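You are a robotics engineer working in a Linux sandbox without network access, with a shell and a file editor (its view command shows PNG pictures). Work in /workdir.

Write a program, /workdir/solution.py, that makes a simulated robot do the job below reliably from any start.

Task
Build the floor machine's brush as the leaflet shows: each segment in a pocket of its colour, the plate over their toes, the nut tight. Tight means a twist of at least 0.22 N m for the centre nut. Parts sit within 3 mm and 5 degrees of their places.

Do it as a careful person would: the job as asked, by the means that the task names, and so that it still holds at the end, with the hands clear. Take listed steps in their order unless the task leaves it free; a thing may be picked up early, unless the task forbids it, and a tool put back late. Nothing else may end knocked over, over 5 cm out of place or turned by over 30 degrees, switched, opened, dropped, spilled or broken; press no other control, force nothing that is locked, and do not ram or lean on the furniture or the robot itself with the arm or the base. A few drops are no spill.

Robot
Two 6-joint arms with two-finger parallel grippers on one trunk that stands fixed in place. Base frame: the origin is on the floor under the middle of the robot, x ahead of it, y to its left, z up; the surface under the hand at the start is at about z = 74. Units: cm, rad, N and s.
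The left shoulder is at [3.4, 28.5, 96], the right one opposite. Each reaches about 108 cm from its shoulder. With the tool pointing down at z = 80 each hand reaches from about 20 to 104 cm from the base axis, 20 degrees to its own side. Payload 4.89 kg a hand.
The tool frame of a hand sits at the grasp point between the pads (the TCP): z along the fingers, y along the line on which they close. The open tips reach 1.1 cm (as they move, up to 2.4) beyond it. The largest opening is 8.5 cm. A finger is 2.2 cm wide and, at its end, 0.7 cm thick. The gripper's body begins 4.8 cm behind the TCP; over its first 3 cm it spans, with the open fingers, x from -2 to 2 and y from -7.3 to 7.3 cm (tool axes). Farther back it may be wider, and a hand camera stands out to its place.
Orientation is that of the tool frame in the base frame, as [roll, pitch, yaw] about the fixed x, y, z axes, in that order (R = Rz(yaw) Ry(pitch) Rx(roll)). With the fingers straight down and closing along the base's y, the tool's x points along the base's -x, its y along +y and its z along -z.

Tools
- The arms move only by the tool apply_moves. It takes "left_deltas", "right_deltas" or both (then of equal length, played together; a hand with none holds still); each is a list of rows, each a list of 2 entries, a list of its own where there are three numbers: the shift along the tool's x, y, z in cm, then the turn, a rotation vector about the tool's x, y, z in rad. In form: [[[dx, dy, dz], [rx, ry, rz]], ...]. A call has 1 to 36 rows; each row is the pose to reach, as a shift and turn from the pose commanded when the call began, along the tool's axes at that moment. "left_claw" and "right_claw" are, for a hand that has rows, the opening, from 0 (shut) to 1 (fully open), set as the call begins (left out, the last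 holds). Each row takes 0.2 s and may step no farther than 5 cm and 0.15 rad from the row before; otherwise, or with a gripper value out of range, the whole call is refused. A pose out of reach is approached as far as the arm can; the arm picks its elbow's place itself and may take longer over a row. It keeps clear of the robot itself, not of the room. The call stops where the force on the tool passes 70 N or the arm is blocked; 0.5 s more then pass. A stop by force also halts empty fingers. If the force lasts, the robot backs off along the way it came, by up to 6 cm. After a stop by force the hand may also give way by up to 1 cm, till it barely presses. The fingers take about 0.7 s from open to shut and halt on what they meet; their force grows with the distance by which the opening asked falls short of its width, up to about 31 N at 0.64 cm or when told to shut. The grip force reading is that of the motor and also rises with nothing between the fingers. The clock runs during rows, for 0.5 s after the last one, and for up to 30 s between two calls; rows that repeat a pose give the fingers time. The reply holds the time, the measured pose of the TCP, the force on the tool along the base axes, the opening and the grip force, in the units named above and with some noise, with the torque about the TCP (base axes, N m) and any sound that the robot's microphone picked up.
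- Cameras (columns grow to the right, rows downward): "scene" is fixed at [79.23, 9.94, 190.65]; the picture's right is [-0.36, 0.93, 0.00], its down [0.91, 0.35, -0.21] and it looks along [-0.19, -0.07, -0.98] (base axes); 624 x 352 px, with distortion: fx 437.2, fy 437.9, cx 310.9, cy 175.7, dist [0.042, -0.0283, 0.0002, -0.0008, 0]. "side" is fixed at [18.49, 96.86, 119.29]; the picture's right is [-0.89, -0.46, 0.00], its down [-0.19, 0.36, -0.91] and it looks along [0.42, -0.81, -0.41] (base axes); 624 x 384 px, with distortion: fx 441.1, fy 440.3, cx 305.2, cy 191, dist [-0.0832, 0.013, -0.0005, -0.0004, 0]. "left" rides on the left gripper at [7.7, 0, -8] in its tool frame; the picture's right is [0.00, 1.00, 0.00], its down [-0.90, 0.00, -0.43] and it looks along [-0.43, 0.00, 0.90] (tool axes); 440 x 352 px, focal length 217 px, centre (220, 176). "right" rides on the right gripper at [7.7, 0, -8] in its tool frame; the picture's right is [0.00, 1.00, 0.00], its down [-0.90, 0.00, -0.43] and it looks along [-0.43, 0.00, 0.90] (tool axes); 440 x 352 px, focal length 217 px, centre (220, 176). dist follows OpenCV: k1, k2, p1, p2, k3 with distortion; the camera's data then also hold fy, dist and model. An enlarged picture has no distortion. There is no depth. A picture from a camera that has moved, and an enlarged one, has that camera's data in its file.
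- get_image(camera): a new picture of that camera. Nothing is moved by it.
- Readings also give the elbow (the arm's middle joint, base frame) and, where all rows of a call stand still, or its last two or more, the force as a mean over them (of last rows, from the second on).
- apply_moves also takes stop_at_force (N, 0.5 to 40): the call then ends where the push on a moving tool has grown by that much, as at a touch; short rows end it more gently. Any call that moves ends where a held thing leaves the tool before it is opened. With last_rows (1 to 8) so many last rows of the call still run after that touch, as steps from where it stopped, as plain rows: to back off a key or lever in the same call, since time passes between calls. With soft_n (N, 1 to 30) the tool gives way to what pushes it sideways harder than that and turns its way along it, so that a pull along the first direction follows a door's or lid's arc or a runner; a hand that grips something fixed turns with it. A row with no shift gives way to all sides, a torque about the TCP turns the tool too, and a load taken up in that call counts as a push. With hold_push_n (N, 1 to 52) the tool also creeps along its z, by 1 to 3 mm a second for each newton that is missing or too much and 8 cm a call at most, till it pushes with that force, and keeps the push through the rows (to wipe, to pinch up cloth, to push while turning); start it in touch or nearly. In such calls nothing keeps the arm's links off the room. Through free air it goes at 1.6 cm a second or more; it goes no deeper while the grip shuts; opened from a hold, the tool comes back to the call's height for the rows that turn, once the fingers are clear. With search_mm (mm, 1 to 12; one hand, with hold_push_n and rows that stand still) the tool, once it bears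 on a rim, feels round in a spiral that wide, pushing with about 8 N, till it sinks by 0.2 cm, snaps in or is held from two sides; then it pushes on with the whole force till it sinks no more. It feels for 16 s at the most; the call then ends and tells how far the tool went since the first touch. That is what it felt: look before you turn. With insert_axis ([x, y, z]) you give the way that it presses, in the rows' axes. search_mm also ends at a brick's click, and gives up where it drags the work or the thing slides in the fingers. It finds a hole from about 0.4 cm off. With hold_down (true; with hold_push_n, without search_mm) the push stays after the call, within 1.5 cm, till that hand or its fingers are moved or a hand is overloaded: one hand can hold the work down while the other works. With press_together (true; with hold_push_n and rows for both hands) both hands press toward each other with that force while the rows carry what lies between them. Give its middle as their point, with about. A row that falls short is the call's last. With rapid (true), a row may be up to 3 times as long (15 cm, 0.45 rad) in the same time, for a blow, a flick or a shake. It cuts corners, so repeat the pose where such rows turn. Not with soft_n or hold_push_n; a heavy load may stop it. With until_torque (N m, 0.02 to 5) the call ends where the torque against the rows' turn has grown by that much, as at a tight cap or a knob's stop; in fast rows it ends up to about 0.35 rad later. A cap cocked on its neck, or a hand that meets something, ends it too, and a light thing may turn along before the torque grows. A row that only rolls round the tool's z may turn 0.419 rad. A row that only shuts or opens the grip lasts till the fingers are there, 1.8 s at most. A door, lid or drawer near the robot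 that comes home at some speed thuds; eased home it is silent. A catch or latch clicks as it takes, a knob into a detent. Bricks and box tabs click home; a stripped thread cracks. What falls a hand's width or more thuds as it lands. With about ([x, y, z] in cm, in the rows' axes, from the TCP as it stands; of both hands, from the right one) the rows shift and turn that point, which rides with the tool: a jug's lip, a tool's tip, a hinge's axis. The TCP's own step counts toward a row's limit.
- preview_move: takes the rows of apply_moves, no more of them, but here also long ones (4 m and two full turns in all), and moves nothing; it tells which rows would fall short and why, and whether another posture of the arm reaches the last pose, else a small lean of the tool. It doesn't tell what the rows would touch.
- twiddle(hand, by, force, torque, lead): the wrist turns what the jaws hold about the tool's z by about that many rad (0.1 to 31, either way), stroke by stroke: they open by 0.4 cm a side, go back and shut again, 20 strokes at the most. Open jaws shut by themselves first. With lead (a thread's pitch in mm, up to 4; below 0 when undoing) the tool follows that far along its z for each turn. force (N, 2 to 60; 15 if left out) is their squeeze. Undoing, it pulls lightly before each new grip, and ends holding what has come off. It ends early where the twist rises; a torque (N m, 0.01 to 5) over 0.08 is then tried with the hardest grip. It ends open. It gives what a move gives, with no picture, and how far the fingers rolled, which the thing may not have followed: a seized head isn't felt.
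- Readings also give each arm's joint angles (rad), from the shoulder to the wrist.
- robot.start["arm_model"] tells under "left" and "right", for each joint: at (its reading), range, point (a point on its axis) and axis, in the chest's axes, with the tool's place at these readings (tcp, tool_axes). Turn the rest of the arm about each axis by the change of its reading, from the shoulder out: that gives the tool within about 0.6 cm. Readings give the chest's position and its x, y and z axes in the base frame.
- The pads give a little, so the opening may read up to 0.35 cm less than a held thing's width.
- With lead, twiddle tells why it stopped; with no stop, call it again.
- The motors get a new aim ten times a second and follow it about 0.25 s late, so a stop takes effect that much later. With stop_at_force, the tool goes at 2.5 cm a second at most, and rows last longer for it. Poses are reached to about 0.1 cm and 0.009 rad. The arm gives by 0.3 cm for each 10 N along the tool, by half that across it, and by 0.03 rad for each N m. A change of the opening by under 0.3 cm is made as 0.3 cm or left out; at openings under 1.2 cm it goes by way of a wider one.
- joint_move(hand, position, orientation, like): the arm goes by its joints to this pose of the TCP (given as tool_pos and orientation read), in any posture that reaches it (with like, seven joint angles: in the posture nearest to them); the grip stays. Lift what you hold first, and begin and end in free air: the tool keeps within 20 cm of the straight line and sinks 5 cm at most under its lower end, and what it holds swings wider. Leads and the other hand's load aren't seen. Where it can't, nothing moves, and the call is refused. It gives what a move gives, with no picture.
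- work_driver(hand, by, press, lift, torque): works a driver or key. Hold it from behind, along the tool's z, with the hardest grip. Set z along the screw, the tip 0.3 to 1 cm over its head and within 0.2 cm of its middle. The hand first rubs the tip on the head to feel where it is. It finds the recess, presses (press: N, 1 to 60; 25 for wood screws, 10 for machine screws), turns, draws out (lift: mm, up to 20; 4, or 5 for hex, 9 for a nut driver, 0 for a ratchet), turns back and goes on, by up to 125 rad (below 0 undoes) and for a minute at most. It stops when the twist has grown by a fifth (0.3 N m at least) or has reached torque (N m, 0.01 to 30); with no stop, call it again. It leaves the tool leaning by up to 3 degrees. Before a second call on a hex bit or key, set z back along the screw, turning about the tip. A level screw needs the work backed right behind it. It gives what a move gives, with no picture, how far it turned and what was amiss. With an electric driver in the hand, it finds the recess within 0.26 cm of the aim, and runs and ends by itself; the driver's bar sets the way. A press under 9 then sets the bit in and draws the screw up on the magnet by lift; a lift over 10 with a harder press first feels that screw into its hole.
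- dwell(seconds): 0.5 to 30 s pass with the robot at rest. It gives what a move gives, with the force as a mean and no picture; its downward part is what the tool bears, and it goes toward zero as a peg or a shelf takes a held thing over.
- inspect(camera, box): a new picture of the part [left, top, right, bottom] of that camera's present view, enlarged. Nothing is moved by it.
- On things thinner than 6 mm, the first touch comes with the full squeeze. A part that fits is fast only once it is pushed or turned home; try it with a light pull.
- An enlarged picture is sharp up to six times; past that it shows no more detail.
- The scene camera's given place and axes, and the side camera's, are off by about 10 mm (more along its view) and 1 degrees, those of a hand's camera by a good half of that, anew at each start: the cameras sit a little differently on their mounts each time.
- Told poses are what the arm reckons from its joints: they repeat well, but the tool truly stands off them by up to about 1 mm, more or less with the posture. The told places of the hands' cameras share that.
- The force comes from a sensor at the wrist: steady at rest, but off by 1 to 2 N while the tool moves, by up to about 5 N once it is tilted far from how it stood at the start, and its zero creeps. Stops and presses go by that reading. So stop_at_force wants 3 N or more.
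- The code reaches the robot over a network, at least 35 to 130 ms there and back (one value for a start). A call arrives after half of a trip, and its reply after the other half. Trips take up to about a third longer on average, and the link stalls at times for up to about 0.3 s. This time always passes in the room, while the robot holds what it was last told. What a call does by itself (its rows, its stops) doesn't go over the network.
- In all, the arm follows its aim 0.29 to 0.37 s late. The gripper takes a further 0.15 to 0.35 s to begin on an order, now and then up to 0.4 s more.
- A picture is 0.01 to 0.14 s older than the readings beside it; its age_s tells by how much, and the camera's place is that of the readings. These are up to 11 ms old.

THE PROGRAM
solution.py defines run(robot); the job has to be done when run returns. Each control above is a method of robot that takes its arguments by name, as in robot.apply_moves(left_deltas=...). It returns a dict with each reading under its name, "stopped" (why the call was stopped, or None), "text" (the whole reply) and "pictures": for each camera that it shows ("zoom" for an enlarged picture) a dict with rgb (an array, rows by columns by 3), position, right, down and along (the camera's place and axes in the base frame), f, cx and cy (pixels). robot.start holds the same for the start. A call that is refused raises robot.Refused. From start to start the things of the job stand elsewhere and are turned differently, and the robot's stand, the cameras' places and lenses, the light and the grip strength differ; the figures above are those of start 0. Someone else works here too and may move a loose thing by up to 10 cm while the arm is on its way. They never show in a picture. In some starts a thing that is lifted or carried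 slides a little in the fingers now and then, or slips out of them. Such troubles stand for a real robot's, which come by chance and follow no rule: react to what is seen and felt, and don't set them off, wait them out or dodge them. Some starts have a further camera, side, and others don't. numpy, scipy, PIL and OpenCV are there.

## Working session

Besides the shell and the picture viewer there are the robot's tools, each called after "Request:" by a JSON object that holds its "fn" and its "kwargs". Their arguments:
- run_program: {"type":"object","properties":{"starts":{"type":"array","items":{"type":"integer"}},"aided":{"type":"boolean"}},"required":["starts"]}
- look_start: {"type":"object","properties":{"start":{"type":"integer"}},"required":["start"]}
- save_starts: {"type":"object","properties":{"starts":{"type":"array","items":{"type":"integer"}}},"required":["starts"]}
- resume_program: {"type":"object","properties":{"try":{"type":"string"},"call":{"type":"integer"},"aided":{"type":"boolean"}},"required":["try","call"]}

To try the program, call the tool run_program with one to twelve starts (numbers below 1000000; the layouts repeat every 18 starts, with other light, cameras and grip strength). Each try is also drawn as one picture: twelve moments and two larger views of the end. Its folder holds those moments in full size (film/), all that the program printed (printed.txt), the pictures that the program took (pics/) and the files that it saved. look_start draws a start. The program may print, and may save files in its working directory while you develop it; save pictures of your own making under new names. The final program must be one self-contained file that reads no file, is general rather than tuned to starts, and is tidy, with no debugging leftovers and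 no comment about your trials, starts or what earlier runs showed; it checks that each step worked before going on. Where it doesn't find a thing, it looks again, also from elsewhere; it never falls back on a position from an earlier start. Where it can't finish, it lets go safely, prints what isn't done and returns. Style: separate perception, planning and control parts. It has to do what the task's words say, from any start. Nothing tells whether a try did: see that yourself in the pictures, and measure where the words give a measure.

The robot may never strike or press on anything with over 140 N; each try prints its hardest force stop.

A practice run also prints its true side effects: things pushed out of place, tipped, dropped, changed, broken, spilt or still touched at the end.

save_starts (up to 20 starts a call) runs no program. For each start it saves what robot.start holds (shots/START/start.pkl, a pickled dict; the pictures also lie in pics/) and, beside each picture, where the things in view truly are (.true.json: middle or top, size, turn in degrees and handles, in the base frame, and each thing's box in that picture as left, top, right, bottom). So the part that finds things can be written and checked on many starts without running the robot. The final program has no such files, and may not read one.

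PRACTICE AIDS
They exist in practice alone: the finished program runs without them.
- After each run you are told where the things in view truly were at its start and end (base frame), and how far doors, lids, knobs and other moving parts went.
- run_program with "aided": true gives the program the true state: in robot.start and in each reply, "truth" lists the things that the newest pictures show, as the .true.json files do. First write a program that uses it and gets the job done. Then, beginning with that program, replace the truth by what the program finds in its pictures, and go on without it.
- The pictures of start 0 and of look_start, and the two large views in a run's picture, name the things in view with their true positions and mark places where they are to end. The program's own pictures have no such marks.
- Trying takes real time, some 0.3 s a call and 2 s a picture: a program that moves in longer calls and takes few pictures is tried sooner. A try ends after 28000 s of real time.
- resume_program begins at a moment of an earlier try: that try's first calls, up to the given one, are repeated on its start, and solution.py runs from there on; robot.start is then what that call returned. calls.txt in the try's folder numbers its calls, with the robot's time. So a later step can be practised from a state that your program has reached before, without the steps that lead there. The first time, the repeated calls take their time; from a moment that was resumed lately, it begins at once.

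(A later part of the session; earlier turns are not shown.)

```bash
cd /workdir && cat src/5_job.py
```

```text
# ======================================================================================
# The job
# ======================================================================================

ROUNDS_PER_PART, MOST_CHECKS = 24, 3
TIGHT_TORQUE = 0.32
STUD_SLACK = 0.25
SEGMENT_WINDOW, FINGERS_WINDOW, NUT_WINDOW = [110, 22, 330, 198], [165, 176, 275, 264], [140, 70, 300, 198]


class Job:
    """The steps of the job. `doubts` lists kinds of parts and places where they may lie amiss."""

    def __init__(self, robot):
        chest = np.eye(4)
        chest[:3, :3], chest[:3, 3] = np.transpose(robot.start["chest axes"]), robot.start["chest position"]
        self.world = World()
        self.arms = {side: Arm(robot, side) for side in ("left", "right")}
        self.planner = Planner(self.world, {side: Linkage(robot.start["arm_model"][side], chest) for side in self.arms})
        self.busy_side, self.plan, self.doubts, self.checks_in_a_row = "left", None, [], 0

    def build(self):
        """Works through the parts in the leaflet's order, trying anew after each setback."""
        self.get_bearings()
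        fewest, rounds = math.inf, 0
        while wanted := self.world.to_fit():
            fewest, rounds = min(fewest, len(wanted)), 1 if len(wanted) < fewest else rounds + 1
            if rounds > ROUNDS_PER_PART:
                raise Unfinished(f"a {wanted[0]} part would not go to its place")
            try:
                self.advance(wanted[0])
            except Setback as setback:
                print(f"Setback with a {wanted[0]} part: {setback}")
                self.doubts += filter(None, [setback.doubt])

    def advance(self, kind):
        """Makes one journey with a part: to its place, or to a better spot on the table."""
        self.free_hands()
        while self.doubts:
            self.scan(*self.doubts.pop(), doubtful=True)
        self.search(kind)
        if self.world.filled and not self.world.fitted and self.checks_in_a_row < MOST_CHECKS:
            self.checks_in_a_row += 1
            self.check_segments()
        self.checks_in_a_row = 0
        if self.world.to_fit()[:1] != [kind]:
            return
        if kind == "nut" and any(map(self.world.is_on_stud, self.world.loose)):
            self.resume_nut()
            return
        self.plan = self.planner.next_plan(kind, self.busy_side)
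        if self.plan is None:
            self.drag_free(kind)
            return
        arm = self.engage(self.plan.side)
        self.sight_part(arm)
        self.pick_up(arm)
        if self.plan.relay:
            self.set_down(arm)
        else:
            {"plate": self.fit_plate, "nut": self.fit_nut}.get(kind, self.fit_segment)(arm)

    def left_to_do(self):
        empty = len(POCKETS) - len(self.world.filled)
        return ([f"{empty} of the segments are not in their pockets"] * (empty > 0)
                + ["the plate is not on"] * self.world.wanted("plate")
                + ["the nut is not tight"] * self.world.wanted("nut"))

    def finish(self):
        """Sets down what is still held and draws both hands clear."""
        for arm in sorted(self.arms.values(), key=lambda arm: arm.side != self.busy_side):
            for step in (self.set_down, self.let_go, self.rest):
                try:
                    if arm.load is not None or step == self.rest:
                        step(arm)
                except (Setback, Unfinished, arm.robot.Refused) as trouble:
                    print(f"While clearing the {arm.side} hand: {trouble}")

    # ---- Moving about ----

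    def go(self, arm, goal, opening=None):
        arm.follow(self.planner.route(arm.side, arm.pose, goal, arm.balls), opening)

    def go_over(self, arm, goal):
        """Carries the hand's load to a safe height above this pose of the hand."""
        self.go(arm, self.planner.risen(arm.side, goal, arm.balls, LIFT))

    def rise(self, arm, height=LIFT):
        """Lifts the hand and its load straight up till they are this high over the table."""
        goal = self.planner.risen(arm.side, arm.pose, arm.balls, height)
        if goal[2, 3] - arm.pose[2, 3] > 1:
            arm.shift_to(goal)

    def rest(self, arm):
        goal = self.planner.rest_pose(arm.side)
        if spacing(arm.pose, goal) > 2:
            self.rise(arm)
            self.go(arm, goal)

    def engage(self, side):
        """Sends the other arm to its rest and returns this one."""
        self.rest(self.arms[other_side(side)])
        self.busy_side = side
        return self.arms[side]

    def touch(self, arm, contact, opening):
        """Comes down from above, with the fingers at this opening, till they bear on something near this pose."""
        self.rise(arm)
        self.go(arm, self.planner.risen(arm.side, contact, arm.balls, LIFT + 2), opening)
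        arm.set_fingers(opening)
        arm.lower(contact, 4)

    def view(self, arm, target, distance, aim, like=None):
        like = level_pose(0, 0, 0, yaw_of(arm.pose)) @ FINGERS_DOWN if like is None else like
        self.go(arm, self.planner.viewpoint(arm.side, np.asarray(target, float), distance, aim, like, arm.balls))

    def view_from(self, arm, target, distance, turn, pitch):
        """Brings the camera to bear on the target, turned and pitched so far from the arm's easiest posture."""
        easiest = self.planner.linkages[arm.side].posture(make_pose(target) @ FINGERS_DOWN)[0] + math.pi
        like = level_pose(0, 0, 0, easiest + turn) @ FINGERS_DOWN @ make_pose(turn=(0, pitch, 0))
        self.view(arm, target, distance, 0.25, like)

    # ---- Finding out where things are ----

    def get_bearings(self):
        """Finds the disc and the leaflet, calibrates both hand cameras on the disc, and lists the parts."""
        world, pictures = self.world, []
        for x, y, lean in ((42, 28, 0.0), (50, 33, 0.35), (42, 16, 0.15), (58, 24, 0.2)):
            for arm, sign in zip(self.arms.values(), (1, -1)):
                lookout = level_pose(x, sign * y, world.table + 38, math.pi) @ FINGERS_DOWN
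                self.go(arm, lookout @ make_pose(turn=(0, -lean, 0)), FULL_OPENING)
                pictures.append((arm, arm.look()))
            if len(pictures) >= 4 and self.spot_disc_and_leaflet([picture for _, picture in pictures]):
                break
        else:
            raise Unfinished("the disc and the leaflet were not both found")
        faces = [self.calibrate(self.engage(side)) for side in ("right", "left")]
        world.disc[2, 3] = np.mean(faces)
        world.table = world.leaflet[2, 3] = world.disc[2, 3] - DISC_THICKNESS
        for arm, picture in pictures:
            picture.pose = picture.told @ arm.mount
        pictures = [picture for _, picture in pictures]
        world.leaflet = fit_outline(pictures, [LEAFLET_BOARD], world.leaflet, (2, 2, 0, 0, 0, 0.1), 2.0).pose
        self.list_parts(pictures)
        for kind in KINDS:
            self.search(kind)

    def spot_disc_and_leaflet(self, pictures):
        """Notes roughly where both stand; returns whether both show in the pictures."""
        world = self.world
        world.leaflet = find_leaflet(pictures, world.table)
        guesses = [(picture, find_disc(picture, world.table + DISC_THICKNESS)) for picture in pictures]
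        fits = [fit_outline([picture], disc_shapes(), guess, (2, 2, 0, 0, 0, 0.2), 1.5)
                for picture, guess in guesses if guess is not None]
        best = max(fits, key=lambda fit: sum(fit.agreed.values()), default=None)
        world.disc = best.pose if best and best.support("mark") > 0.4 else None
        return world.disc is not None and world.leaflet is not None

    def calibrate(self, arm):
        """Finds how the hand's camera truly sits, from several views of the disc; returns the disc's height."""
        views = ((-1.5, 0.0, (0, 5)), (-0.7, 0.45, (-4, 0)), (0.0, 0.0, (0, -7)), (0.0, 0.1, (0, 7)),
                 (0.7, -0.3, (-3, 0)), (1.5, 0.1, (0, -5)))
        for _ in range(3):
            pictures, discs = [], []
            for turn, pitch, aside in views:
                self.view_from(arm, self.world.disc[:3, 3] + (*aside, 0), 26, turn, pitch)
                picture = arm.look()
                disc = self.rough_disc(picture)
                if disc is not None:
                    self.world.disc = disc
                    pictures.append(picture)
                    discs.append(disc)
            if len(pictures) >= 4:
                mount, disc, misfit = calibrate_camera(pictures, discs)
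                if misfit < 0.6:
                    arm.mount, self.world.disc = mount, disc
                    return disc[2, 3]
        raise Unfinished(f"the {arm.side} hand's camera could not be calibrated")

    def rough_disc(self, picture):
        """The disc as found in a wide picture, with its pockets numbered as before. Or None."""
        known = self.world.disc
        disc = find_disc(picture, known[2, 3])
        if disc is None:
            return None
        return level_pose(*disc[:3, 3], yaw_of(known) + wrap(yaw_of(disc) - yaw_of(known), math.pi / 2))

    def measure_disc(self, arm, pictures, *signs):
        """Fits the disc to close pictures; returns whether the shapes named bear the fit out."""
        world = self.world
        if arm.load is not None:
            pictures = [picture.without(placed(arm.load.shapes, picture.tool)) for picture in pictures]
        fit = fit_outline(pictures, disc_shapes(world.filled), world.disc, (1, 1, 0, 0, 0, 0.1), 0.7)
        if fit.support(*signs) < 0.6 or fit.sought.get("rim", math.inf) < 40 and "rim" in signs:
            return False
        world.disc = fit.pose
        return True

    def find_disc_again(self, arm):
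        """Looks for the disc from higher up."""
        world = self.world
        self.view(arm, world.disc[:3, 3], 40, 0.1)
        picture = arm.look()
        disc = self.rough_disc(picture)
        if disc is not None:
            guesses = [disc @ level_pose(0, 0, 0, quarters * math.pi / 2) for quarters in (0, 1, -1, 2)]
            fits = [fit_outline([picture], disc_shapes(world.filled), guess, (2, 2, 0, 0, 0, 0.2), 1.5)
                    for guess in guesses]
            world.disc = max(fits, key=lambda fit: round(fit.support("mark", "block"), 1)).pose

    def less_leaflet(self, picture):
        return picture.without(placed([LEAFLET_BULK], self.world.leaflet))

    def standing_parts(self, picture, kind):
        """The parts of this kind that a picture shows standing on the table."""
        world = self.world
        picture = self.less_leaflet(picture).without(placed(disc_shapes(world.filled)[1:], world.disc))
        return [part for part in find_parts(picture, kind, world.table) if spacing(part.pose, world.disc) > DISC_RADIUS]

    def list_parts(self, pictures):
        parts = [part for picture in pictures for kind in KINDS for part in self.standing_parts(picture, kind)]
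        for part in sorted(parts, key=lambda part: (not part.is_segment, -part.rating)):
            self.world.note(part)

    def evidence(self, picture, kind, ignored=None):
        return Evidence(self.less_leaflet(picture), kind, self.world.shapes(ignored))

    def search(self, kind):
        """Looks all over the table and the disc till no part of this kind is missing."""
        world = self.world
        sides = (1, -1) if self.busy_side == "left" else (-1, 1)
        offsets = [(x, side * y) for side in sides for x, y in ((-8, 22), (-5, 45), (18, 45), (18, 25))]
        for x, y in [*offsets, (0, 0), (-20, 0)]:
            if world.lacks(kind):
                self.scan(kind, world.disc[:3, 3] + (x, y, 0))
        between_pockets = transform(level_pose(0, 0, 0, math.pi / 8), cylinder(10, 2, sides=len(POCKETS)))
        for spot in transform(world.disc, [3 * UP, *between_pockets]):
            if world.lacks(kind):
                self.survey(self.engage(self.busy_side), kind, spot, [])

    def scan(self, kind, place, doubtful=False):
        """Looks down on a place and surveys what lies there unaccounted for."""
        world = self.world
        arm = self.engage(self.busy_side if doubtful or abs(place[1]) < 12 else "left" if place[1] > 0 else "right")
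        self.rise(arm, LIFT + 6)
        try:
            self.view_from(arm, (*place[:2], world.table), 34, 0.0, 0.1)
        except Setback:
            return
        picture = arm.look()
        self.measure_disc(arm, [picture], "rim")
        world.loose = [part for part in world.loose if not is_gone(picture, part)]
        for sought in dict.fromkeys((kind, *COLOURS)):
            evidence = self.evidence(picture, sought)
            if sought == "plate" and world.lacks(sought) and evidence.rate(world.clamping_plate()) > 0.4:
                self.take_in(replace(world.clamping_plate(), surveyed=True, fallen=True))
            spots = [part.middle for part in self.standing_parts(picture, sought) if sought not in COLOURS]
            for spot in spots + evidence.spots(world.table, world.disc):
                nearby = doubtful and sought in COLOURS and np.linalg.norm(spot[:2] - place[:2]) < AROUND_DISC
                if nearby or world.lacks(sought):
                    self.survey(arm, sought, spot, [picture])

    def survey(self, arm, kind, spot, pictures):
        """Looks at a spot from several sides and takes in the part that lies there, if one does."""
        if abs(spot[1]) > 25:
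            arm = self.engage("left" if spot[1] > 0 else "right")
        for turn in (-2.4, -1.2, 0.0, 1.2, 2.4) if kind == "nut" else (0.0, -1.9, 1.9):
            try:
                self.view_from(arm, spot, 24, turn, -0.25)
            except Setback:
                continue
            pictures = [*pictures, arm.look(NUT_WINDOW if kind == "nut" else None)]
        if len(pictures) > 1:
            part = locate_part([self.evidence(picture, kind) for picture in pictures], kind, spot, self.world.table)
            if part is not None:
                self.take_in(part)

    def take_in(self, part, sides=None):
        """Notes a part: as fitted if it looks and feels (to one of these arms) to be in its place, else as loose."""
        world = self.world
        world.forget_at(part)
        name, home = world.home_under(part) or (None, None)
        if home is not None and abs(self.feel_top(part.kind, home, sides or self.arms)) < 0.2:
            (world.filled if part.is_segment else world.fitted).add(name)
        else:
            world.note_surveyed(part)

    def feel_top(self, kind, place, sides):
        """Feels for the top of a part that should be in this place; returns by how much it stands too high."""
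        side, contact = self.planner.touch_pose(kind, place, sides)
        arm = self.engage(side)
        self.touch(arm, contact, TOUCHES[kind][0])
        excess = arm.pose[2, 3] - contact[2, 3]
        self.rise(arm, LIFT + 2)
        return excess

    # ---- Taking parts up and setting them down ----

    def lose_track(self, part, reason):
        """Forgets where the part is, and returns a setback that has it sought."""
        self.world.loose.remove(part)
        return Setback(reason, (part.kind, part.middle))

    def sight_part(self, arm):
        """Hovers over the part till it shows where expected, and fits the plan to it as seen there."""
        world = self.world
        for _ in range(4):
            part = self.plan.part
            self.go(arm, self.plan.hover, self.plan.grip.opening)
            picture = arm.look()
            standing = [] if part.fallen else self.standing_parts(picture, part.kind)
            seen = min(standing, key=lambda other: spacing(other.pose, part.pose), default=None)
            if seen is None or spacing(seen.pose, part.pose) > 2.5:
                least = 0.25 if part.is_segment else -0.2
                if part.surveyed and self.evidence(picture, part.kind, part).rate(part) > least:
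                    return
                break
            if not part.is_segment:
                seen.pose = level_pose(*seen.pose[:3, 3], yaw_of(part.pose))
            world.loose[world.loose.index(part)] = seen
            self.plan = replace(self.plan, part=seen)
            if spacing(seen.pose, part.pose) < 1.2 and angle_between(seen.pose, part.pose) < 0.2:
                if self.planner.pick_cost(self.plan) < math.inf:
                    return
            plan = self.planner.plan(seen, self.plan.pocket)
            if plan is None or plan.side != arm.side:
                raise Setback("it lies otherwise than it seemed")
            self.plan = plan
        raise self.lose_track(self.plan.part, "it is not where it was")

    def pick_up(self, arm):
        """Feels its way round the part, makes sure of it by the fingers' opening, and lifts it."""
        plan = self.plan
        arm.shift_to(plan.grasp @ make_pose((0, 0, -6)))
        self.world.loose.remove(plan.part)
        touched = arm.feel_to(plan.grasp, 6, 0.35)
        if touched and plan.awkward and np.linalg.norm(arm.pose[:3, 3] - plan.grasp[:3, 3]) < 0.5:
            arm.shift_to(arm.pose @ make_pose((0, 0, -0.4)))
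            touched = False
        if touched or not arm.take(plan.grip):
            self.doubts.append((plan.part.kind, plan.part.middle))
            arm.set_fingers(plan.grip.opening)
            arm.shift_to(plan.hover)
            raise Setback("the fingers met something" if touched else "the fingers missed it")
        arm.shift_to(plan.lifted)
        self.rise(arm)

    def set_down(self, arm):
        """Lays the held part on a free spot of the table."""
        self.rise(arm)
        spot = self.planner.free_spot(self.plan)
        if spot is None:
            raise Unfinished("there is no free spot to set a part down")
        part, goal = Part(arm.load.kind, spot), spot @ self.plan.grip.held
        self.go_over(arm, goal)
        arm.lower(goal, 4)
        arm.release()
        if self.plan.awkward:
            self.doubts.append((part.kind, part.middle))
        else:
            self.world.note(part)
        self.rise(arm)

    def drag_free(self, kind):
        """Drags a part that the fingers cannot get round into the open, with their tips on top of it."""
        part = next(iter(self.world.loose_of(kind)), None)
        if part is None:
            raise Unfinished(f"a {kind} part was not found")
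        plan = self.planner.drag_plan(part)
        if plan is None:
            raise self.lose_track(part, "it seems to lie where the hands cannot get at it")
        side, contact, shift = plan
        arm = self.engage(side)
        self.touch(arm, contact, 0)
        self.world.loose.remove(part)
        arm.drag(shift, 5)
        self.rise(arm, LIFT + 2)
        self.survey(arm, kind, part.middle + shift, [])

    def let_go(self, arm):
        """Lowers the held part onto whatever is under it and opens the fingers."""
        arm.feel_to(shifted(arm.pose, (self.world.table + 2 - arm.pose[2, 3]) * UP), 4, 0.5)
        arm.release()

    def free_hands(self):
        for arm in self.arms.values():
            if arm.load is not None:
                self.set_down(arm)

    # ---- Fitting parts ----

    def measure_hold(self, arm, picture):
        """Finds where the part sits in the fingers, and makes sure that it has not slid far."""
        planned = picture.tool @ np.linalg.inv(self.plan.grip.held)
        fit = fit_held(picture, arm.load.kind, planned, (0.5, 0.5, 0, 0, 0, 0))
        support = 0.8 if arm.load.is_segment else 0.5
        slack = 0.25 if arm.load.kind == "nut" else 0.4
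        if fit.support("block", "toe", "hole", "ring") < support or spacing(fit.pose, planned) > slack:
            raise Setback("it has slid in the fingers")
        arm.load.pose = relative(picture.tool, fit.pose)

    def press_home(self, arm, place, clear, slack):
        """Lowers the held part into its place from `clear` above.

        If it stops more than `slack` too high, the place is felt for. Returns by how much the hand ends too high.
        """
        goal = place @ np.linalg.inv(arm.load.pose)
        self.go_over(arm, goal)
        arm.lower(goal, 7, clear)
        if slack < arm.pose[2, 3] - goal[2, 3] < clear - 0.2:
            arm.feel_for_hole(9, 3)
            if arm.pose[2, 3] - goal[2, 3] > slack:
                arm.feel_to(shifted(arm.pose, (goal[2, 3] - 0.9 - arm.pose[2, 3]) * UP), 12, 0.15)
        return arm.pose[2, 3] - goal[2, 3]

    def fit_segment(self, arm):
        """Measures the held segment and its pocket in one picture, and seats it there."""
        world, pocket = self.world, self.plan.pocket
        for _ in range(2):
            mark = transform(world.disc, mark_shape(pocket).corners.mean(axis=0))
            self.view(arm, mark, 21.5, 0.05, world.disc @ seat(pocket) @ self.plan.grip.held)
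            picture = arm.look(SEGMENT_WINDOW)
            self.measure_hold(arm, picture)
            if not self.measure_disc(arm, [picture], f"mark {pocket}"):
                self.find_disc_again(arm)
            elif -0.4 < self.press_home(arm, world.disc @ seat(pocket) @ make_pose((0.06, 0, 0)), 1.3, 0.15) <= 0.15:
                arm.release()
                world.filled.add(pocket)
                return
            self.rise(arm)
        raise Setback("it would not go into its pocket")

    def check_segments(self):
        """Looks down on the whole disc and makes sure that the segments on it lie as they are thought to."""
        world, arm = self.world, self.engage(self.busy_side)
        self.rise(arm)
        self.view(arm, world.disc[:3, 3], 34, 0.18)
        picture = arm.look()
        if not self.measure_disc(arm, [picture], "rim"):
            self.find_disc_again(arm)
            picture = arm.look()
        for colour in COLOURS:
            known = world.on_disc(colour)
            ratings = {name: self.evidence(picture, colour, name).rate(part) for name, part in known.items()}
            worst = min(ratings, key=ratings.get, default=None)
            stray = not world.lacks(colour) and self.evidence(picture, colour).area_over(world.disc) > 2
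            if ratings and (stray or ratings[worst] < -0.3):
                world.forget_at(known[worst])
                raise Setback(f"a {colour} segment on the disc lies amiss", (colour, world.disc[:3, 3]))

    def fit_on_stud(self, arm, height, clear):
        """Puts the held plate or nut over the stud, down to this height above the disc's face.

        Returns by how much the hand ends too high, as it does if the part has slid down in the fingers.
        """
        world = self.world
        for _ in range(3):
            self.measure_hold(arm, arm.look(FINGERS_WINDOW))
            place = self.planner.stud_place(arm.side, arm.pose, self.plan.grip, height)
            self.go_over(arm, place @ self.plan.grip.held)
            if not self.measure_disc(arm, [arm.look()], "rim"):
                self.find_disc_again(arm)
            excess = self.press_home(arm, level_pose(*world.disc[:2, 3], place[2, 3], yaw_of(place)), clear, STUD_SLACK)
            if -0.4 < excess < 1.2:
                return excess
            self.rise(arm)
        raise Setback("it would not go over the stud")

    def fit_plate(self, arm):
        """Lays the plate over the stud and feels whether it lies on the toes."""
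        self.fit_on_stud(arm, TOE_HEIGHT, STUD_HEIGHT - TOE_HEIGHT + 0.5)
        arm.release()
        self.take_in(replace(self.world.clamping_plate(), surveyed=True, fallen=True), [arm.side])

    def fit_nut(self, arm):
        """Starts the nut on the stud, takes it anew if it has slid in the fingers, and tightens it."""
        start = STUD_HEIGHT - 0.6
        excess = self.fit_on_stud(arm, start, 1.5)
        top = arm.pose[2, 3] - excess
        if excess > STUD_SLACK:
            arm.release()
            if arm.feel_to(shifted(arm.pose, -excess * UP), 6, 0.35) or not arm.take(self.plan.grip):
                arm.release()
                raise Setback("it is not on the stud", ("nut", self.world.disc[:3, 3]))
        self.tighten(arm, top, start - NUT_SEAT)

    def resume_nut(self):
        """Tightens a nut that was found on the stud. It must not be lifted, since the disc may hang on it."""
        self.world.loose = [part for part in self.world.loose if part.kind != "nut"]
        gap = self.feel_nut(self.arms)
        arm = self.arms[self.busy_side]
        self.surround_nut(arm, gap)
        self.tighten(arm, arm.pose[2, 3], gap)

    def feel_nut(self, sides):
        """By how much the nut stands off the plate."""
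        return max(self.feel_top("nut", shifted(self.world.disc, NUT_SEAT * UP), sides), 0.0)

    def surround_nut(self, arm, gap):
        """Lowers the open fingers round the nut on the stud."""
        grip = top_grip("nut", 0.0)
        goal = self.planner.stud_place(arm.side, arm.pose, grip, NUT_SEAT + gap) @ grip.held
        self.go(arm, self.planner.risen(arm.side, goal, arm.balls, LIFT + 2), grip.opening)
        if arm.feel_to(goal, 6, 0.35):
            raise Setback("the fingers met something", ("nut", self.world.disc[:3, 3]))

    def tighten(self, arm, top, travel):
        """Screws the nut tight and feels whether it is down; backs it off and goes on if it binds too high."""
        for _ in range(3):
            tight = self.screw_down(arm, top, travel)
            gap = self.feel_nut([arm.side])
            if tight and gap < 0.25:
                self.world.fitted.add("nut")
                return
            self.surround_nut(arm, gap)
            arm.twist(-7, 1.0)
            top, travel = arm.pose[2, 3], gap + 0.14
        raise Unfinished("the nut did not come tight")

    def screw_down(self, arm, top, travel):
        """Turns the nut, following it down from `top`; returns whether it stood firm against the torque."""
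        turned = 0.0
        for _ in range(6):
            rolled, met = arm.twist(20, TIGHT_TORQUE)
            if arm.width < HELD_WIDTH["nut"]:
                raise Setback("it is not on the stud", ("nut", self.world.disc[:3, 3]))
            if met and rolled < 0.5:
                return True
            turned += rolled
            sunk = min(turned / (2 * math.pi) * THREAD_PITCH_MM / 10, travel)
            arm.shift_to(shifted(arm.pose, (top - sunk - arm.pose[2, 3]) * UP))
        return False


def run(robot):
    """Builds the brush, draws the hands clear and tells what, if anything, is not done."""
    job = Job(robot)
    try:
        job.build()
    except (Unfinished, Setback, robot.Refused) as trouble:
        print(f"Stopped: {trouble}")
    finally:
        job.finish()
    missing = job.left_to_do()
    print("Not done: " + "; ".join(missing) if missing else "The brush is built.")
```

```bash
cd /workdir && cat src/3_planning.py
```

```text
# ======================================================================================
# Planning
# ======================================================================================

FINGERS_DOWN = make_pose(turn=(math.pi, 0, 0))
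PAD_HALF_WIDTH, PAD_THICKNESS = 1.1, 0.7
HELD_WIDTH = {"red": 3.0, "blue": 3.0, "plate": 3.2, "nut": 3.7}
TIP_HEIGHT = {"red": 0.9, "blue": 0.9, "plate": 0.55, "nut": 0.4}
TOUCHES = {"red": (0, SEGMENT_HEIGHT), "blue": (0, SEGMENT_HEIGHT), "plate": (5.2, 0.3), "nut": (0, NUT_HEIGHT)}
LIFT, LONGEST_SLIDE, DRAG = 8.0, 4.2, 3.0
LEAST_ROOM, AMPLE_ROOM = 0.3, 3.0
STEEPEST_LEAN, TOE_SHADOW = 1.07, 0.88
ROW_SHIFT, ROW_TURN = 4.5, 0.13
RELAY_COST = 100.0
AROUND_DISC = DISC_RADIUS + 5
NUT_SEAT = TOE_HEIGHT + PLATE_HEIGHT


class Setback(Exception):
    """A step went wrong; it may be tried anew. `doubt` names a kind of part and a place to look for it."""

    def __init__(self, reason, doubt=None):
        super().__init__(reason)
        self.doubt = doubt


class Unfinished(Exception):
    """The job cannot go on."""


def other_side(side):
    return "left" if side == "right" else "right"


def lean_of(tool):
    """The angle between the fingers and straight down."""
    return math.acos(np.clip(-tool[2, 2], -1, 1))


def quarters_off(pose):
    """By how many quarter turns a part in this pose is off upright."""
    return round(1 - pose[2, 2])


class Linkage:
    """An arm's build, read from the robot's model of it."""

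    def __init__(self, model, chest):
        points, axes = transform(chest, model["point"]), np.asarray(model["axis"]) @ chest[:3, :3].T
        tool, across = transform(chest, model["tcp"]), axes[1]
        self.base = points[0]
        self.length = sum(np.linalg.norm(np.cross(points[b] - points[a], across)) for a, b in ((1, 3), (3, 4)))
        self.link = abs((points[4] - points[6]) @ axes[5])
        self.hand = abs((tool - points[5]) @ axes[6])
        self.offset = (points[6] - self.base) @ across
        self.roll_limit = model["range"][6][1]

    def posture(self, pose):
        """The azimuth of the arm's plane, the wrist's roll, and the place of the link behind the wrist."""
        wrist = pose[:3, 3] - self.hand * pose[:3, 2]
        out = wrist - self.base
        azimuth = math.atan2(out[1], out[0]) - math.asin(self.offset / max(math.hypot(*out[:2]), 20.0))
        link = unit(np.cross(pose[:3, 2], (-math.sin(azimuth), math.cos(azimuth), 0)))
        return azimuth, math.atan2(-link @ pose[:3, 1], -link @ pose[:3, 0]), wrist - self.link * link

    def spare(self, pose):
        """How far the pose lies within the arm's reach and its wrist's range, roughly in cm."""
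        _, roll, knuckle = self.posture(pose)
        span = math.sqrt(max(np.sum((knuckle - self.base) ** 2) - self.offset ** 2, 0))
        return min(1.5 * (self.length - span), span - 15, 12 * (self.roll_limit - 0.04 - abs(roll)))

    def glide(self, start, goal):
        """Poses one row apart from start to goal; the hand turns the way that the wrist's range allows."""
        tilts, headings = [], []
        for pose in (start, goal):
            axis = np.cross(-UP, pose[:3, 2])
            tilts.append(axis / np.sinc(lean_of(pose) / math.pi))
            natural = sum(self.posture(pose)[:2]) + math.pi
            headings.append(natural + wrap(yaw_of(make_pose(turn=-tilts[-1]) @ pose) - natural))
        ends = np.column_stack([(start[:3, 3], goal[:3, 3]), tilts, headings])
        change = ends[1] - ends[0]
        rows = math.ceil(max(np.linalg.norm(change[:3]) / ROW_SHIFT, 1e-6,
                             (np.linalg.norm(change[3:6]) + abs(change[6])) / ROW_TURN))
        return [make_pose(at[:3], at[3:6]) @ level_pose(0, 0, 0, at[6]) @ FINGERS_DOWN
                for at in np.linspace(*ends, rows + 1)[1:]]


@dataclass
class Grip:
    """A way to hold a part.

    `tool` is the hand's pose in the part's frame as the fingers close, and `held` once the part has
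    settled between them.
    """

    kind: str
    tool: np.ndarray
    held: np.ndarray
    width: float
    opening: float
    effort: float
    from_above: bool = False
    suits_assembly: bool = False

    def rests(self):
        """The poses over a level spot in which this grip can lay the part down; upright comes first."""
        axis = np.array([1, 0, 0]) if self.kind in COLOURS else self.held[:3, 1]
        corners = np.vstack([shape.corners for shape in shapes_of(self.kind)])
        balls, rests = hand_balls(self.width), []
        for quarters in (0,) if self.kind == "plate" else (0, 1, -1, 2):
            rest = make_pose(turn=axis * quarters * math.pi / 2)
            rest[:3, 3] = -np.r_[transform(rest, middle_of(self.kind))[:2], transform(rest, corners)[:, 2].min()]
            tool = rest @ self.held
            clear = np.all(transform(tool, balls[:, :3])[:, 2] > 1.2 * balls[:, 3])
            if abs(tool[2, 1]) < 0.01 and lean_of(tool) < STEEPEST_LEAN and clear:
                rests.append(rest)
        return rests


def top_grip(kind, heading, pitch=0.0, roll=0.0):
    """A grip from above on a segment's block, the plate's boss or the nut's rim."""
    width = HELD_WIDTH[kind]

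    def tool(roll):
        tips = (TIP_HEIGHT[kind] - 0.65 * (roll != 0 and kind in COLOURS) + PAD_HALF_WIDTH * abs(math.sin(pitch))
                + (width / 2 + PAD_THICKNESS) * abs(math.sin(roll)))
        return (level_pose(middle_of(kind)[0], 0, tips, heading) @ FINGERS_DOWN @ make_pose(turn=(0, pitch, 0))
                @ make_pose(turn=(roll, 0, 0)) @ make_pose((0, 0, -tip_reach(width))))

    return Grip(kind, tool(roll), tool(0.0), width, width + 2 + 4 * abs(roll), 20 * abs(pitch) + 35 * abs(roll),
                from_above=True, suits_assembly=roll == 0 and (pitch == 0 or kind in COLOURS))


def top_grips(kind):
    headings = (0, math.pi) if kind in COLOURS else np.arange(16) * math.pi / 8
    leans = itertools.product((0, -0.12, 0.12, -0.24, 0.24, -0.36, 0.36), (0, -0.12, 0.12, -0.22, 0.22))
    grips = [top_grip(kind, heading, *lean) for lean in leans for heading in headings]
    return sorted(grips, key=lambda grip: grip.effort)


def all_round_grips(kind):
    """Grips from every side, for a part that has fallen or is hard to get at.

    Fingers that take a segment end to end must pass its toe, so they cannot come from straight under its block.
    """
    if kind in COLOURS:
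        spans = [((1, 0, 0), 7.4, (BLOCK_MIDDLE, 0, 3.2), 0)]
        spans += [(axis, width, middle_of(kind) + (along, 0, 0), 2 + abs(along))
                  for axis, width in (((0, 1, 0), 2.7), ((0, 0, 1), SEGMENT_HEIGHT)) for along in (0, -2.5, 2.5)]
    elif kind == "nut":
        spans = [(axis, HELD_WIDTH[kind], (0, 0, height), 0)
                 for axis in cylinder(1, 0, sides=24)[:12] for height in (0.35, NUT_HEIGHT - 0.35)]
    else:
        return top_grips(kind)
    grips = []
    for (axis, width, pinch, effort), way, (depth, shallow) in itertools.product(spans, (1, -1), ((0.4, 0), (-0.3, 8))):
        closing = way * np.array(axis, float)
        fingers = unit(np.cross(closing, (1, 0, 0) if abs(axis[2]) else UP))
        start = np.eye(4)
        start[:3] = np.column_stack([np.cross(closing, fingers), closing, fingers, pinch])
        for swing in np.radians(np.arange(0, 360, 7.5 if width > 7 else 15)):
            tool = start @ make_pose(turn=(0, swing, 0)) @ make_pose((0, 0, depth - tip_reach(width)))
            meets_toe = width > 7 and tool[2, 2] > math.cos(TOE_SHADOW)
            if not meets_toe and (kind in COLOURS or not shallow):
                grips.append(Grip(kind, tool, tool, width, min(width + 1.8, FULL_OPENING), 6 + effort + shallow))
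    return grips


def hand_balls(opening, load=None):
    """Balls (x, y, z, radius) in the tool's frame that cover the hand, its camera and the part in it.

    A segment gets room below it, since it may slide down to its bristles' ends and still be held.
    """
    half, tip = opening / 2, tip_reach(opening)
    finger = [(-0.55, half + 0.35, tip - 0.62, 0.6), (0.55, half + 0.35, tip - 0.62, 0.6),
              (0, half + 0.5, tip - 2.6, 1.0), (0, half + 1.6, tip - 5.5, 1.8), (0, min(half + 1.8, 5.2), -6.3, 2.2)]
    balls = [(x, side * y, z, radius) for x, y, z, radius in finger for side in (-1, 1)]
    balls += [(0, 0, -9, 4.3), (0, 0, -14, 4.5), (0, 0, -19, 5), (0, 0, -25, 6.5)]
    balls += [(7.9, 0, -9.2, 3.3), (5, 0, -12, 2.5)]
    if load is not None:
        if load.is_segment:
            centres, radius = transform(load.pose, list(itertools.product((-3, 0, 3), [0], (1.5, 3.6)))), 1.6
            centres = np.vstack([centres, centres + (0, 0, LONGEST_SLIDE - 0.8)])
        else:
            centres, radius = transform(load.pose, cylinder(4.2 if load.kind == "plate" else 1.1, 0.8, sides=10)), 0.9
        balls += [(*centre, radius) for centre in centres]
    return np.array(balls)


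def gaps_to_part(part, points):
    """Each point's distance from a part, taken as boxes (middle, half sizes) that are rounded in plan."""
    boxes = {"plate": [((0, 0, 0.8), (0, 0, 0.8), PLATE_RADIUS)], "nut": [((0, 0, 0.8), (0, 0, 0.8), 1.9)]}.get(
        part.kind, [((0, 0, 0.8), (4.5, 1.5, 0.8), 0), ((BLOCK_MIDDLE, 0, 3.3), (3.65, 1.3, 1.8), 0)])
    local, gaps = transform(np.linalg.inv(part.pose), points), np.inf
    for middle, half, rounding in boxes:
        x, y, z = np.maximum(np.abs(local - middle) - half, 0).T
        gaps = np.minimum(gaps, np.hypot(np.maximum(np.hypot(x, y) - rounding, 0), z))
    return gaps


@dataclass
class World:
    """What is known of the table and the things on it. `fitted` holds "plate" and "nut" once these are."""

    table: float = NOMINAL_TABLE
    disc: np.ndarray = None
    leaflet: np.ndarray = None
    loose: list = field(default_factory=list)
    filled: set = field(default_factory=set)
    fitted: set = field(default_factory=set)
    places: list = field(default_factory=list)

    def loose_of(self, kind):
        return [part for part in self.loose if part.kind == kind]

    def empty_pockets(self, colour):
        return [pocket for pocket in POCKETS if pocket_colour(pocket) == colour and pocket not in self.filled]

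    def seated(self, pocket):
        return Part(pocket_colour(pocket), self.disc @ seat(pocket))

    def clamping_plate(self):
        return Part("plate", shifted(self.disc, TOE_HEIGHT * UP))

    def on_disc(self, colour):
        """The seated segments of this colour by their pockets, and each that has fallen on the disc by itself."""
        fallen = [part for part in self.loose_of(colour) if part.fallen and spacing(part.pose, self.disc) < AROUND_DISC]
        seated = {pocket: self.seated(pocket) for pocket in self.filled if pocket_colour(pocket) == colour}
        return seated | {part: part for part in fallen}

    def is_on_stud(self, part):
        return (part.kind == "nut" and abs(part.pose[2, 2]) > 0.8
                and np.linalg.norm(part.middle[:2] - self.disc[:2, 3]) < 0.8)

    def wanted(self, kind):
        """How many parts of this kind are still to be fitted."""
        return len(self.empty_pockets(kind)) if kind in COLOURS else int(kind not in self.fitted)

    def to_fit(self):
        """The kinds of all the parts that are still to be fitted, in the leaflet's order."""
        return [kind for kind in KINDS for _ in range(self.wanted(kind))]

    def lacks(self, kind):
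        return len(self.loose_of(kind)) < self.wanted(kind)

    def shapes(self, ignored=None):
        """The placed shapes of the disc and of all known parts, but for one loose part or one pocket's segment."""
        parts = [part for part in self.loose if part is not ignored] + [self.clamping_plate()] * bool(self.fitted)
        disc = placed(disc_shapes(self.filled - {ignored}), self.disc)
        return disc + [shape for part in parts for shape in part.shapes]

    def note(self, part):
        """Takes in a part, unless one is known to lie there."""
        if all(np.linalg.norm(other.middle - part.middle) > 3 for other in self.loose):
            self.loose.append(part)
            self.places.append(part.pose[:2, 3])

    def forget_at(self, part):
        """Forgets what was thought to lie where this part has been found."""
        self.loose = [other for other in self.loose if np.linalg.norm(other.middle - part.middle) > 2.2]
        self.filled = {pocket for pocket in self.filled if pocket_colour(pocket) != part.kind
                       or np.linalg.norm(self.seated(pocket).middle - part.middle) > 3}

    def home_under(self, part):
        """The pocket, or "plate", if the part seems to lie in that place on the disc. Else None."""
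        homes = {pocket: self.seated(pocket) for pocket in self.empty_pockets(part.kind)}
        if part.kind == "plate":
            homes = {"plate": self.clamping_plate()}
        for name, home in homes.items():
            alike = np.abs(np.diag(relative(home.pose, part.pose)))[0 if part.is_segment else 2] > 0.96
            if alike and part.pose[2, 2] > 0.95 and np.linalg.norm((part.middle - home.middle) * (1, 1, 0.6)) < 0.8:
                return name, home.pose
        return None

    def note_surveyed(self, part):
        """Takes in a surveyed part, as standing on the table or as fallen."""
        tilt, slack = {"nut": (0.45, 0.22), "plate": (0.14, 0.3)}.get(part.kind, (0.22, 0.5))
        if part.pose[2, 2] > math.cos(tilt) and abs(part.middle[2] - middle_of(part.kind)[2] - self.table) < slack:
            x, y = (part.middle - part.pose[:3, 0] * middle_of(part.kind)[0])[:2]
            part = Part(part.kind, level_pose(x, y, self.table, yaw_of(part.pose)), surveyed=True)
        self.loose.append(replace(part, rating=math.inf))

    def gaps_to_floor(self, points):
        """Each point's distance from the table, the disc with its walls, the stud and the fitted plate."""
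        gaps = points[:, 2] - self.table
        if self.disc is not None:
            x, y, z = transform(np.linalg.inv(self.disc), points).T
            out = np.hypot(x, y)
            aside = out * np.abs(np.sin(wrap(np.arctan2(y, x), math.pi / 4)))
            tiers = [(out - DISC_RADIUS, 0), (out - STUD_RADIUS, STUD_HEIGHT),
                     (np.maximum(aside - POCKET_HALF_WIDTH, out - DISC_RADIUS), WALL_HEIGHT)]
            if self.fitted:
                tiers += [(out - PLATE_RADIUS, TOE_HEIGHT + 0.3), (out - BOSS_RADIUS, NUT_SEAT)]
            for beyond, height in tiers:
                gaps = np.minimum(gaps, np.hypot(np.maximum(beyond, 0), np.maximum(z - height, 0)))
        return gaps

    def gaps_to_leaflet(self, points):
        """Each point's distance from the leaflet and the wall behind it."""
        if self.leaflet is None:
            return np.full(len(points), np.inf)
        x, y, z = transform(np.linalg.inv(self.leaflet), points).T
        front = (LEAFLET_SLANT * z - LEAFLET_HEIGHT * x) / math.hypot(LEAFLET_SLANT, LEAFLET_HEIGHT)
        profile, side = np.maximum(front, z - LEAFLET_HEIGHT), np.abs(y) - LEAFLET_HALF_WIDTH
        return np.minimum(np.hypot(np.maximum(profile, 0), np.maximum(side, 0)) - 0.7,
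                          self.leaflet[0, 3] + LEAFLET_DEPTH - points[:, 0])

    def gaps_to_parts(self, points, ignored=None):
        """Each point's distance from the nearest loose or seated part."""
        parts = self.loose + [self.seated(pocket) for pocket in self.filled]
        near = [part for part in parts
                if part is not ignored and np.linalg.norm(points - part.pose[:3, 3], axis=1).min() < 18]
        return np.min([np.full(len(points), np.inf)] + [gaps_to_part(part, points) for part in near], axis=0)


@dataclass
class Plan:
    """One part's next journey: into a pocket, onto the stud, or, as a relay, to a free spot on the table.

    `rest` is the way in which it is to be laid down there.
    """

    cost: float
    side: str
    part: Part
    grip: Grip
    rest: np.ndarray
    pocket: int = None
    relay: bool = False

    @property
    def grasp(self):
        return self.part.pose @ self.grip.tool

    @property
    def hover(self):
        return self.grasp @ make_pose((0, 0, -LIFT))

    @property
    def awkward(self):
        return self.part.fallen or not self.grip.from_above

    @property
    def lifted(self):
        return shifted(self.grasp, LIFT * UP) if self.awkward else self.hover


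class Planner:
    """Chooses arms, grips, viewpoints and routes that are within reach and clear of things."""

    def __init__(self, world, linkages):
        self.world, self.linkages = world, linkages
        self.top_grips = {kind: top_grips(kind) for kind in KINDS}
        self.all_round_grips = functools.cache(all_round_grips)

    def rest_pose(self, side):
        base = self.linkages[side].base
        return level_pose(base[0] + 30, base[1] * 1.25, self.world.table + 34, math.pi) @ FINGERS_DOWN

    def risen(self, side, pose, balls, height):
        """The pose lifted till all the balls are this high over the table, and drawn in if reach demands it."""
        linkage = self.linkages[side]
        lowest = np.min(transform(pose, balls[:, :3])[:, 2] - balls[:, 3])
        goal = shifted(pose, max(self.world.table + height - lowest, 0) * UP)
        inward = unit(linkage.base - goal[:3, 3]) * (1, 1, 0)
        return next((shifted(goal, back * inward) for back in range(8)
                     if linkage.spare(shifted(goal, back * inward)) > 0), goal)

    def room(self, side, pose, balls, ignored=None, height=-np.inf):
        """The least of the arm's spare reach and the hand's distance from things, up to AMPLE_ROOM."""
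        linkage, world = self.linkages[side], self.world
        spare = min(linkage.spare(pose), AMPLE_ROOM)
        if spare < LEAST_ROOM:
            return spare
        points, radii = np.vstack([transform(pose, balls[:, :3]), linkage.posture(pose)[2]]), np.r_[balls[:, 3], 6.5]
        over_floor = np.min(world.gaps_to_floor(points) - 1.15 * radii)
        if over_floor < 0:
            return over_floor
        resting = self.rest_pose(other_side(side))[:3, 3] + 12 * UP
        gaps = [world.gaps_to_leaflet(points), points[:, 2] - world.table - height,
                np.linalg.norm(points - resting, axis=1) - 18]
        return min(spare, np.min(gaps - radii), 0.5 + 2 * np.min(world.gaps_to_parts(points, ignored) - radii))

    def strain(self, side, poses, opening, ignored=None):
        """A cost that grows as the room at these poses shrinks; infinite where there is none."""
        cost, balls = 0.0, hand_balls(opening)
        for pose in poses:
            room = self.room(side, pose, balls, ignored)
            if room < LEAST_ROOM:
                return math.inf
            cost = max(cost, (AMPLE_ROOM - room) ** 2)
        return cost

    def pick_cost(self, plan):
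        cost = self.strain(plan.side, (plan.grasp, plan.hover), plan.grip.opening, plan.part)
        if plan.awkward and cost < math.inf:
            on_the_way = [plan.grasp @ make_pose((0, 0, -back)) for back in (2, 4.5)]
            cost = max(cost, self.strain(plan.side, on_the_way, plan.grip.opening, plan.part),
                       self.strain(plan.side, (plan.grasp, plan.lifted), plan.grip.width, plan.part))
        return cost

    def place_cost(self, side, place, grip, ignored=None):
        pose = place @ grip.held
        above = shifted(pose, (self.world.table + LIFT - place[2, 3]) * UP)
        return self.strain(side, (pose, above), min(grip.width + 1.3, FULL_OPENING), ignored)

    def stud_cost(self, side, part):
        above = shifted(self.world.disc, STUD_HEIGHT * UP)
        return min(self.place_cost(side, above, top_grip(part.kind, k * math.pi / 2), part) for k in range(4))

    def stud_place(self, side, pose, grip, height):
        """The held part's pose on the stud, turned so that the hand has room and need not turn far from `pose`."""
        heading = yaw_of(pose @ np.linalg.inv(grip.held))
        places = {turn: level_pose(*self.world.disc[:2, 3], self.world.disc[2, 3] + height, heading + turn)
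                  for turn in np.arange(-7, 9) * math.pi / 8}
        return places[min(places, key=lambda turn: self.place_cost(side, places[turn], grip) + 0.3 * abs(turn))]

    def touch_pose(self, kind, place, sides):
        """One of these arms, and its pose in which the fingers just bear on a part that is in this place."""
        opening, top = TOUCHES[kind]
        options = [(grip.effort + self.place_cost(side, place, grip), side, grip)
                   for side in sides for grip in self.top_grips[kind] if grip.suits_assembly]
        cost, side, grip = min(options, key=lambda option: option[0])
        if cost == math.inf:
            raise Setback("it cannot be reached")
        pose = place @ grip.held @ make_pose((0, 0, tip_reach(grip.width) - tip_reach(opening)))
        return side, shifted(pose, (top - TIP_HEIGHT[kind]) * UP)

    def drag_plan(self, part):
        """An arm, its pose with shut fingers on the part's top, and the level shift that frees it most. Or None."""
        world, shifts = self.world, cylinder(DRAG, 0, sides=32)
        ends = part.middle + shifts
        shift = shifts[np.argmax(np.minimum(world.gaps_to_parts(ends, part), world.gaps_to_leaflet(ends)))]
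        top = (*part.middle[:2], max(shape.corners[:, 2].max() for shape in part.shapes))
        leans = [lean for angle in (0.12, 0.24, 0.36, 0.55, 0.75) for lean in cylinder(angle, 0, sides=12)]
        for lean, heading, side in itertools.product([np.zeros(3), *leans], np.arange(16) * math.pi / 8, self.linkages):
            pose = make_pose(top, lean) @ level_pose(0, 0, 0, heading) @ FINGERS_DOWN
            lowest_edge = np.clip(-4 * pose[2, :2], -1, 1) * (PAD_HALF_WIDTH, PAD_THICKNESS)
            pose = pose @ make_pose((*-lowest_edge, -tip_reach(0)))
            if self.strain(side, (pose, shifted(pose, shift), shifted(pose, LIFT * UP)), 0, part) < math.inf:
                return side, pose, shift
        return None

    def crossing_cost(self, side, part):
        return 0.05 * abs(part.pose[1, 3] - self.linkages[side].base[1])

    def direct_plan(self, part, pocket):
        """The cheapest way for one hand to take a standing part to its place, or None."""
        best = None
        for side in self.linkages:
            fixed = self.crossing_cost(side, part) + (0.0 if part.is_segment else self.stud_cost(side, part))
            for grip in (grip for grip in self.top_grips[part.kind] if grip.suits_assembly):
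                if fixed == math.inf or (best and grip.effort > best.cost):
                    break
                plan = Plan(fixed + grip.effort, side, part, grip, grip.rests[0], pocket)
                plan.cost += self.pick_cost(plan)
                if part.is_segment and plan.cost < math.inf:
                    plan.cost += self.place_cost(side, self.world.seated(pocket).pose, grip)
                if plan.cost < (best.cost if best else math.inf):
                    best = plan
        return best

    def relay_plan(self, part, pocket, grips):
        """The cheapest way to take the part in one of these grips and set it down, upright if it can be. Or None."""
        options = []
        for grip in grips:
            lean = lean_of(part.pose @ grip.tool)
            for rest in grip.rests if lean < STEEPEST_LEAN else ():
                effort = grip.effort + 8 * (lean ** 2 + lean_of(rest @ grip.held) ** 2)
                options.append((RELAY_COST * (1 + quarters_off(rest)) + effort, grip, rest))
        best = None
        for (effort, grip, rest), side in itertools.product(sorted(options, key=lambda entry: entry[0]), self.linkages):
            if best and effort > best.cost:
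                break
            plan = Plan(effort + self.crossing_cost(side, part), side, part, grip, rest, pocket, relay=True)
            plan.cost += self.pick_cost(plan)
            if plan.cost < (best.cost if best else math.inf):
                best = plan
        return best

    def plan(self, part, pocket):
        """The plainest way to get on with this part, or None."""
        plan = None
        if not part.fallen:
            plan = self.direct_plan(part, pocket) or self.relay_plan(part, pocket, self.top_grips[part.kind])
        return plan or self.relay_plan(part, pocket, self.all_round_grips(part.kind))

    def next_plan(self, kind, busy_side):
        """What to do next for this kind of part, or None.

        Fallen parts come first. Else the pockets are shared out at least cost, and the arm at work goes on.
        """
        pockets = self.world.empty_pockets(kind) if kind in COLOURS else [None]
        fallen = [part for part in self.world.loose if part.fallen]
        rescues = (self.plan(part, pockets[0] if part.kind == kind else None) for part in fallen)
        rescue = next(filter(None, rescues), None)
        if rescue:
            return rescue
        parts = sorted(self.world.loose_of(kind), key=lambda part: -part.rating)[:len(pockets)]
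        plans = {(part, pocket): self.plan(part, pocket) for part in parts for pocket in pockets}
        shares = ([plans[pair] for pair in zip(parts, order)] for order in itertools.permutations(pockets))
        share = min(shares, key=lambda share: sum(plan.cost if plan else 9 * RELAY_COST for plan in share))
        return min(filter(None, share), key=lambda plan: (plan.relay, plan.side != busy_side, plan.cost), default=None)

    def onward_cost(self, kind, pose, pocket):
        """What it would cost to take a part on from this pose on the table."""
        part = Part(kind, pose, fallen=quarters_off(pose) > 0)
        if part.is_segment and pocket is None:
            pocket = min(self.world.empty_pockets(kind), default=COLOURS.index(kind))
        plan = self.plan(part, pocket) if part.fallen else self.direct_plan(part, pocket)
        return plan.cost - quarters_off(pose) * RELAY_COST if plan else 2 * RELAY_COST

    def free_spot(self, plan):
        """The pose in which the hand can lay its part on the table so that it can be taken on from there. Or None."""
        world, near = self.world, plan.part.pose
        hull = cv2.convexHull(np.array([*world.places, world.disc[:2, 3]], np.float32))
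        points = np.array([(x, y, world.table + 1) for x in np.arange(*WORK_AREA[:2], 3.0)
                           for y in np.arange(*WORK_AREA[2:], 3.0) if cv2.pointPolygonTest(hull, (x, y), True) > -2])
        gaps = np.min([world.gaps_to_leaflet(points), world.gaps_to_parts(points),
                       np.linalg.norm(points[:, :2] - world.disc[:2, 3], axis=1) - DISC_RADIUS], axis=0)
        costs = 0.15 * np.linalg.norm(points - near[:3, 3], axis=1) + 2 * np.maximum(9 - gaps, 0)
        heading = yaw_of(near) - yaw_of(plan.rest)
        best, best_cost = None, math.inf
        for rank, index in enumerate(index for index in np.argsort(costs) if gaps[index] > 6):
            if costs[index] > best_cost or rank > (24 if best_cost < RELAY_COST else 120):
                break
            for turn in np.arange(-3, 5) * math.pi / 4:
                spot = level_pose(*points[index, :2], world.table, heading + turn) @ plan.rest
                cost = costs[index] + 0.3 * abs(turn) + self.place_cost(plan.side, spot, plan.grip)
                if cost < best_cost:
                    cost += self.onward_cost(plan.part.kind, spot, plan.pocket)
                if cost < best_cost:
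                    best, best_cost = spot, cost
        return best

    def viewpoint(self, side, target, distance, aim, like, balls):
        """A pose much like `like` whose camera has the target at this distance, `aim` off the fingers' direction."""
        lean_axis = unit(np.cross(target - self.linkages[side].base, UP))
        changes = itertools.product((0, 0.12, 0.25, 0.4, 0.55, 0.7), np.arange(-7, 9) * math.pi / 8, (1, 1.15, 1.35))
        best, best_cost = None, math.inf
        for effort, lean, turn, farther in sorted((10 * a + 3 * abs(b) + 12 * (c - 1), a, b, c) for a, b, c in changes):
            if effort > best_cost:
                break
            pose = make_pose(turn=lean * lean_axis) @ level_pose(0, 0, 0, turn) @ like
            sight = CAMERA[:3, 3] + distance * farther * np.array([-math.sin(aim), 0, math.cos(aim)])
            pose[:3, 3] = target - pose[:3, :3] @ sight
            room = self.room(side, pose, balls, height=4)
            if room > 2 * LEAST_ROOM and effort + (AMPLE_ROOM - room) ** 2 < best_cost:
                best, best_cost = pose, effort + (AMPLE_ROOM - room) ** 2
        if best is None:
            raise Setback("no place to look from")
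        return best

    def route(self, side, start, goal, balls):
        """Poses from start to goal: straight if that is clear, else drawn back toward the robot or higher."""
        needed = min(1.2, *(self.room(side, end, balls) - 0.25 for end in (start, goal)))
        farthest = max(start[0, 3], goal[0, 3])
        for rise, back in itertools.product((0, 3, 10), (0, 8, 16, 26, 38)):
            vias = [shifted(end, (min(farthest - back - end[0, 3], 0), 0, rise)) for end in (start, goal)]
            stops = [start, *vias, goal] if rise or back else [start, goal]
            poses = [pose for a, b in zip(stops, stops[1:]) for pose in self.linkages[side].glide(a, b)]
            if all(self.room(side, pose, balls) >= needed for pose in poses):
                return poses
        raise Setback("no clear way there")
```

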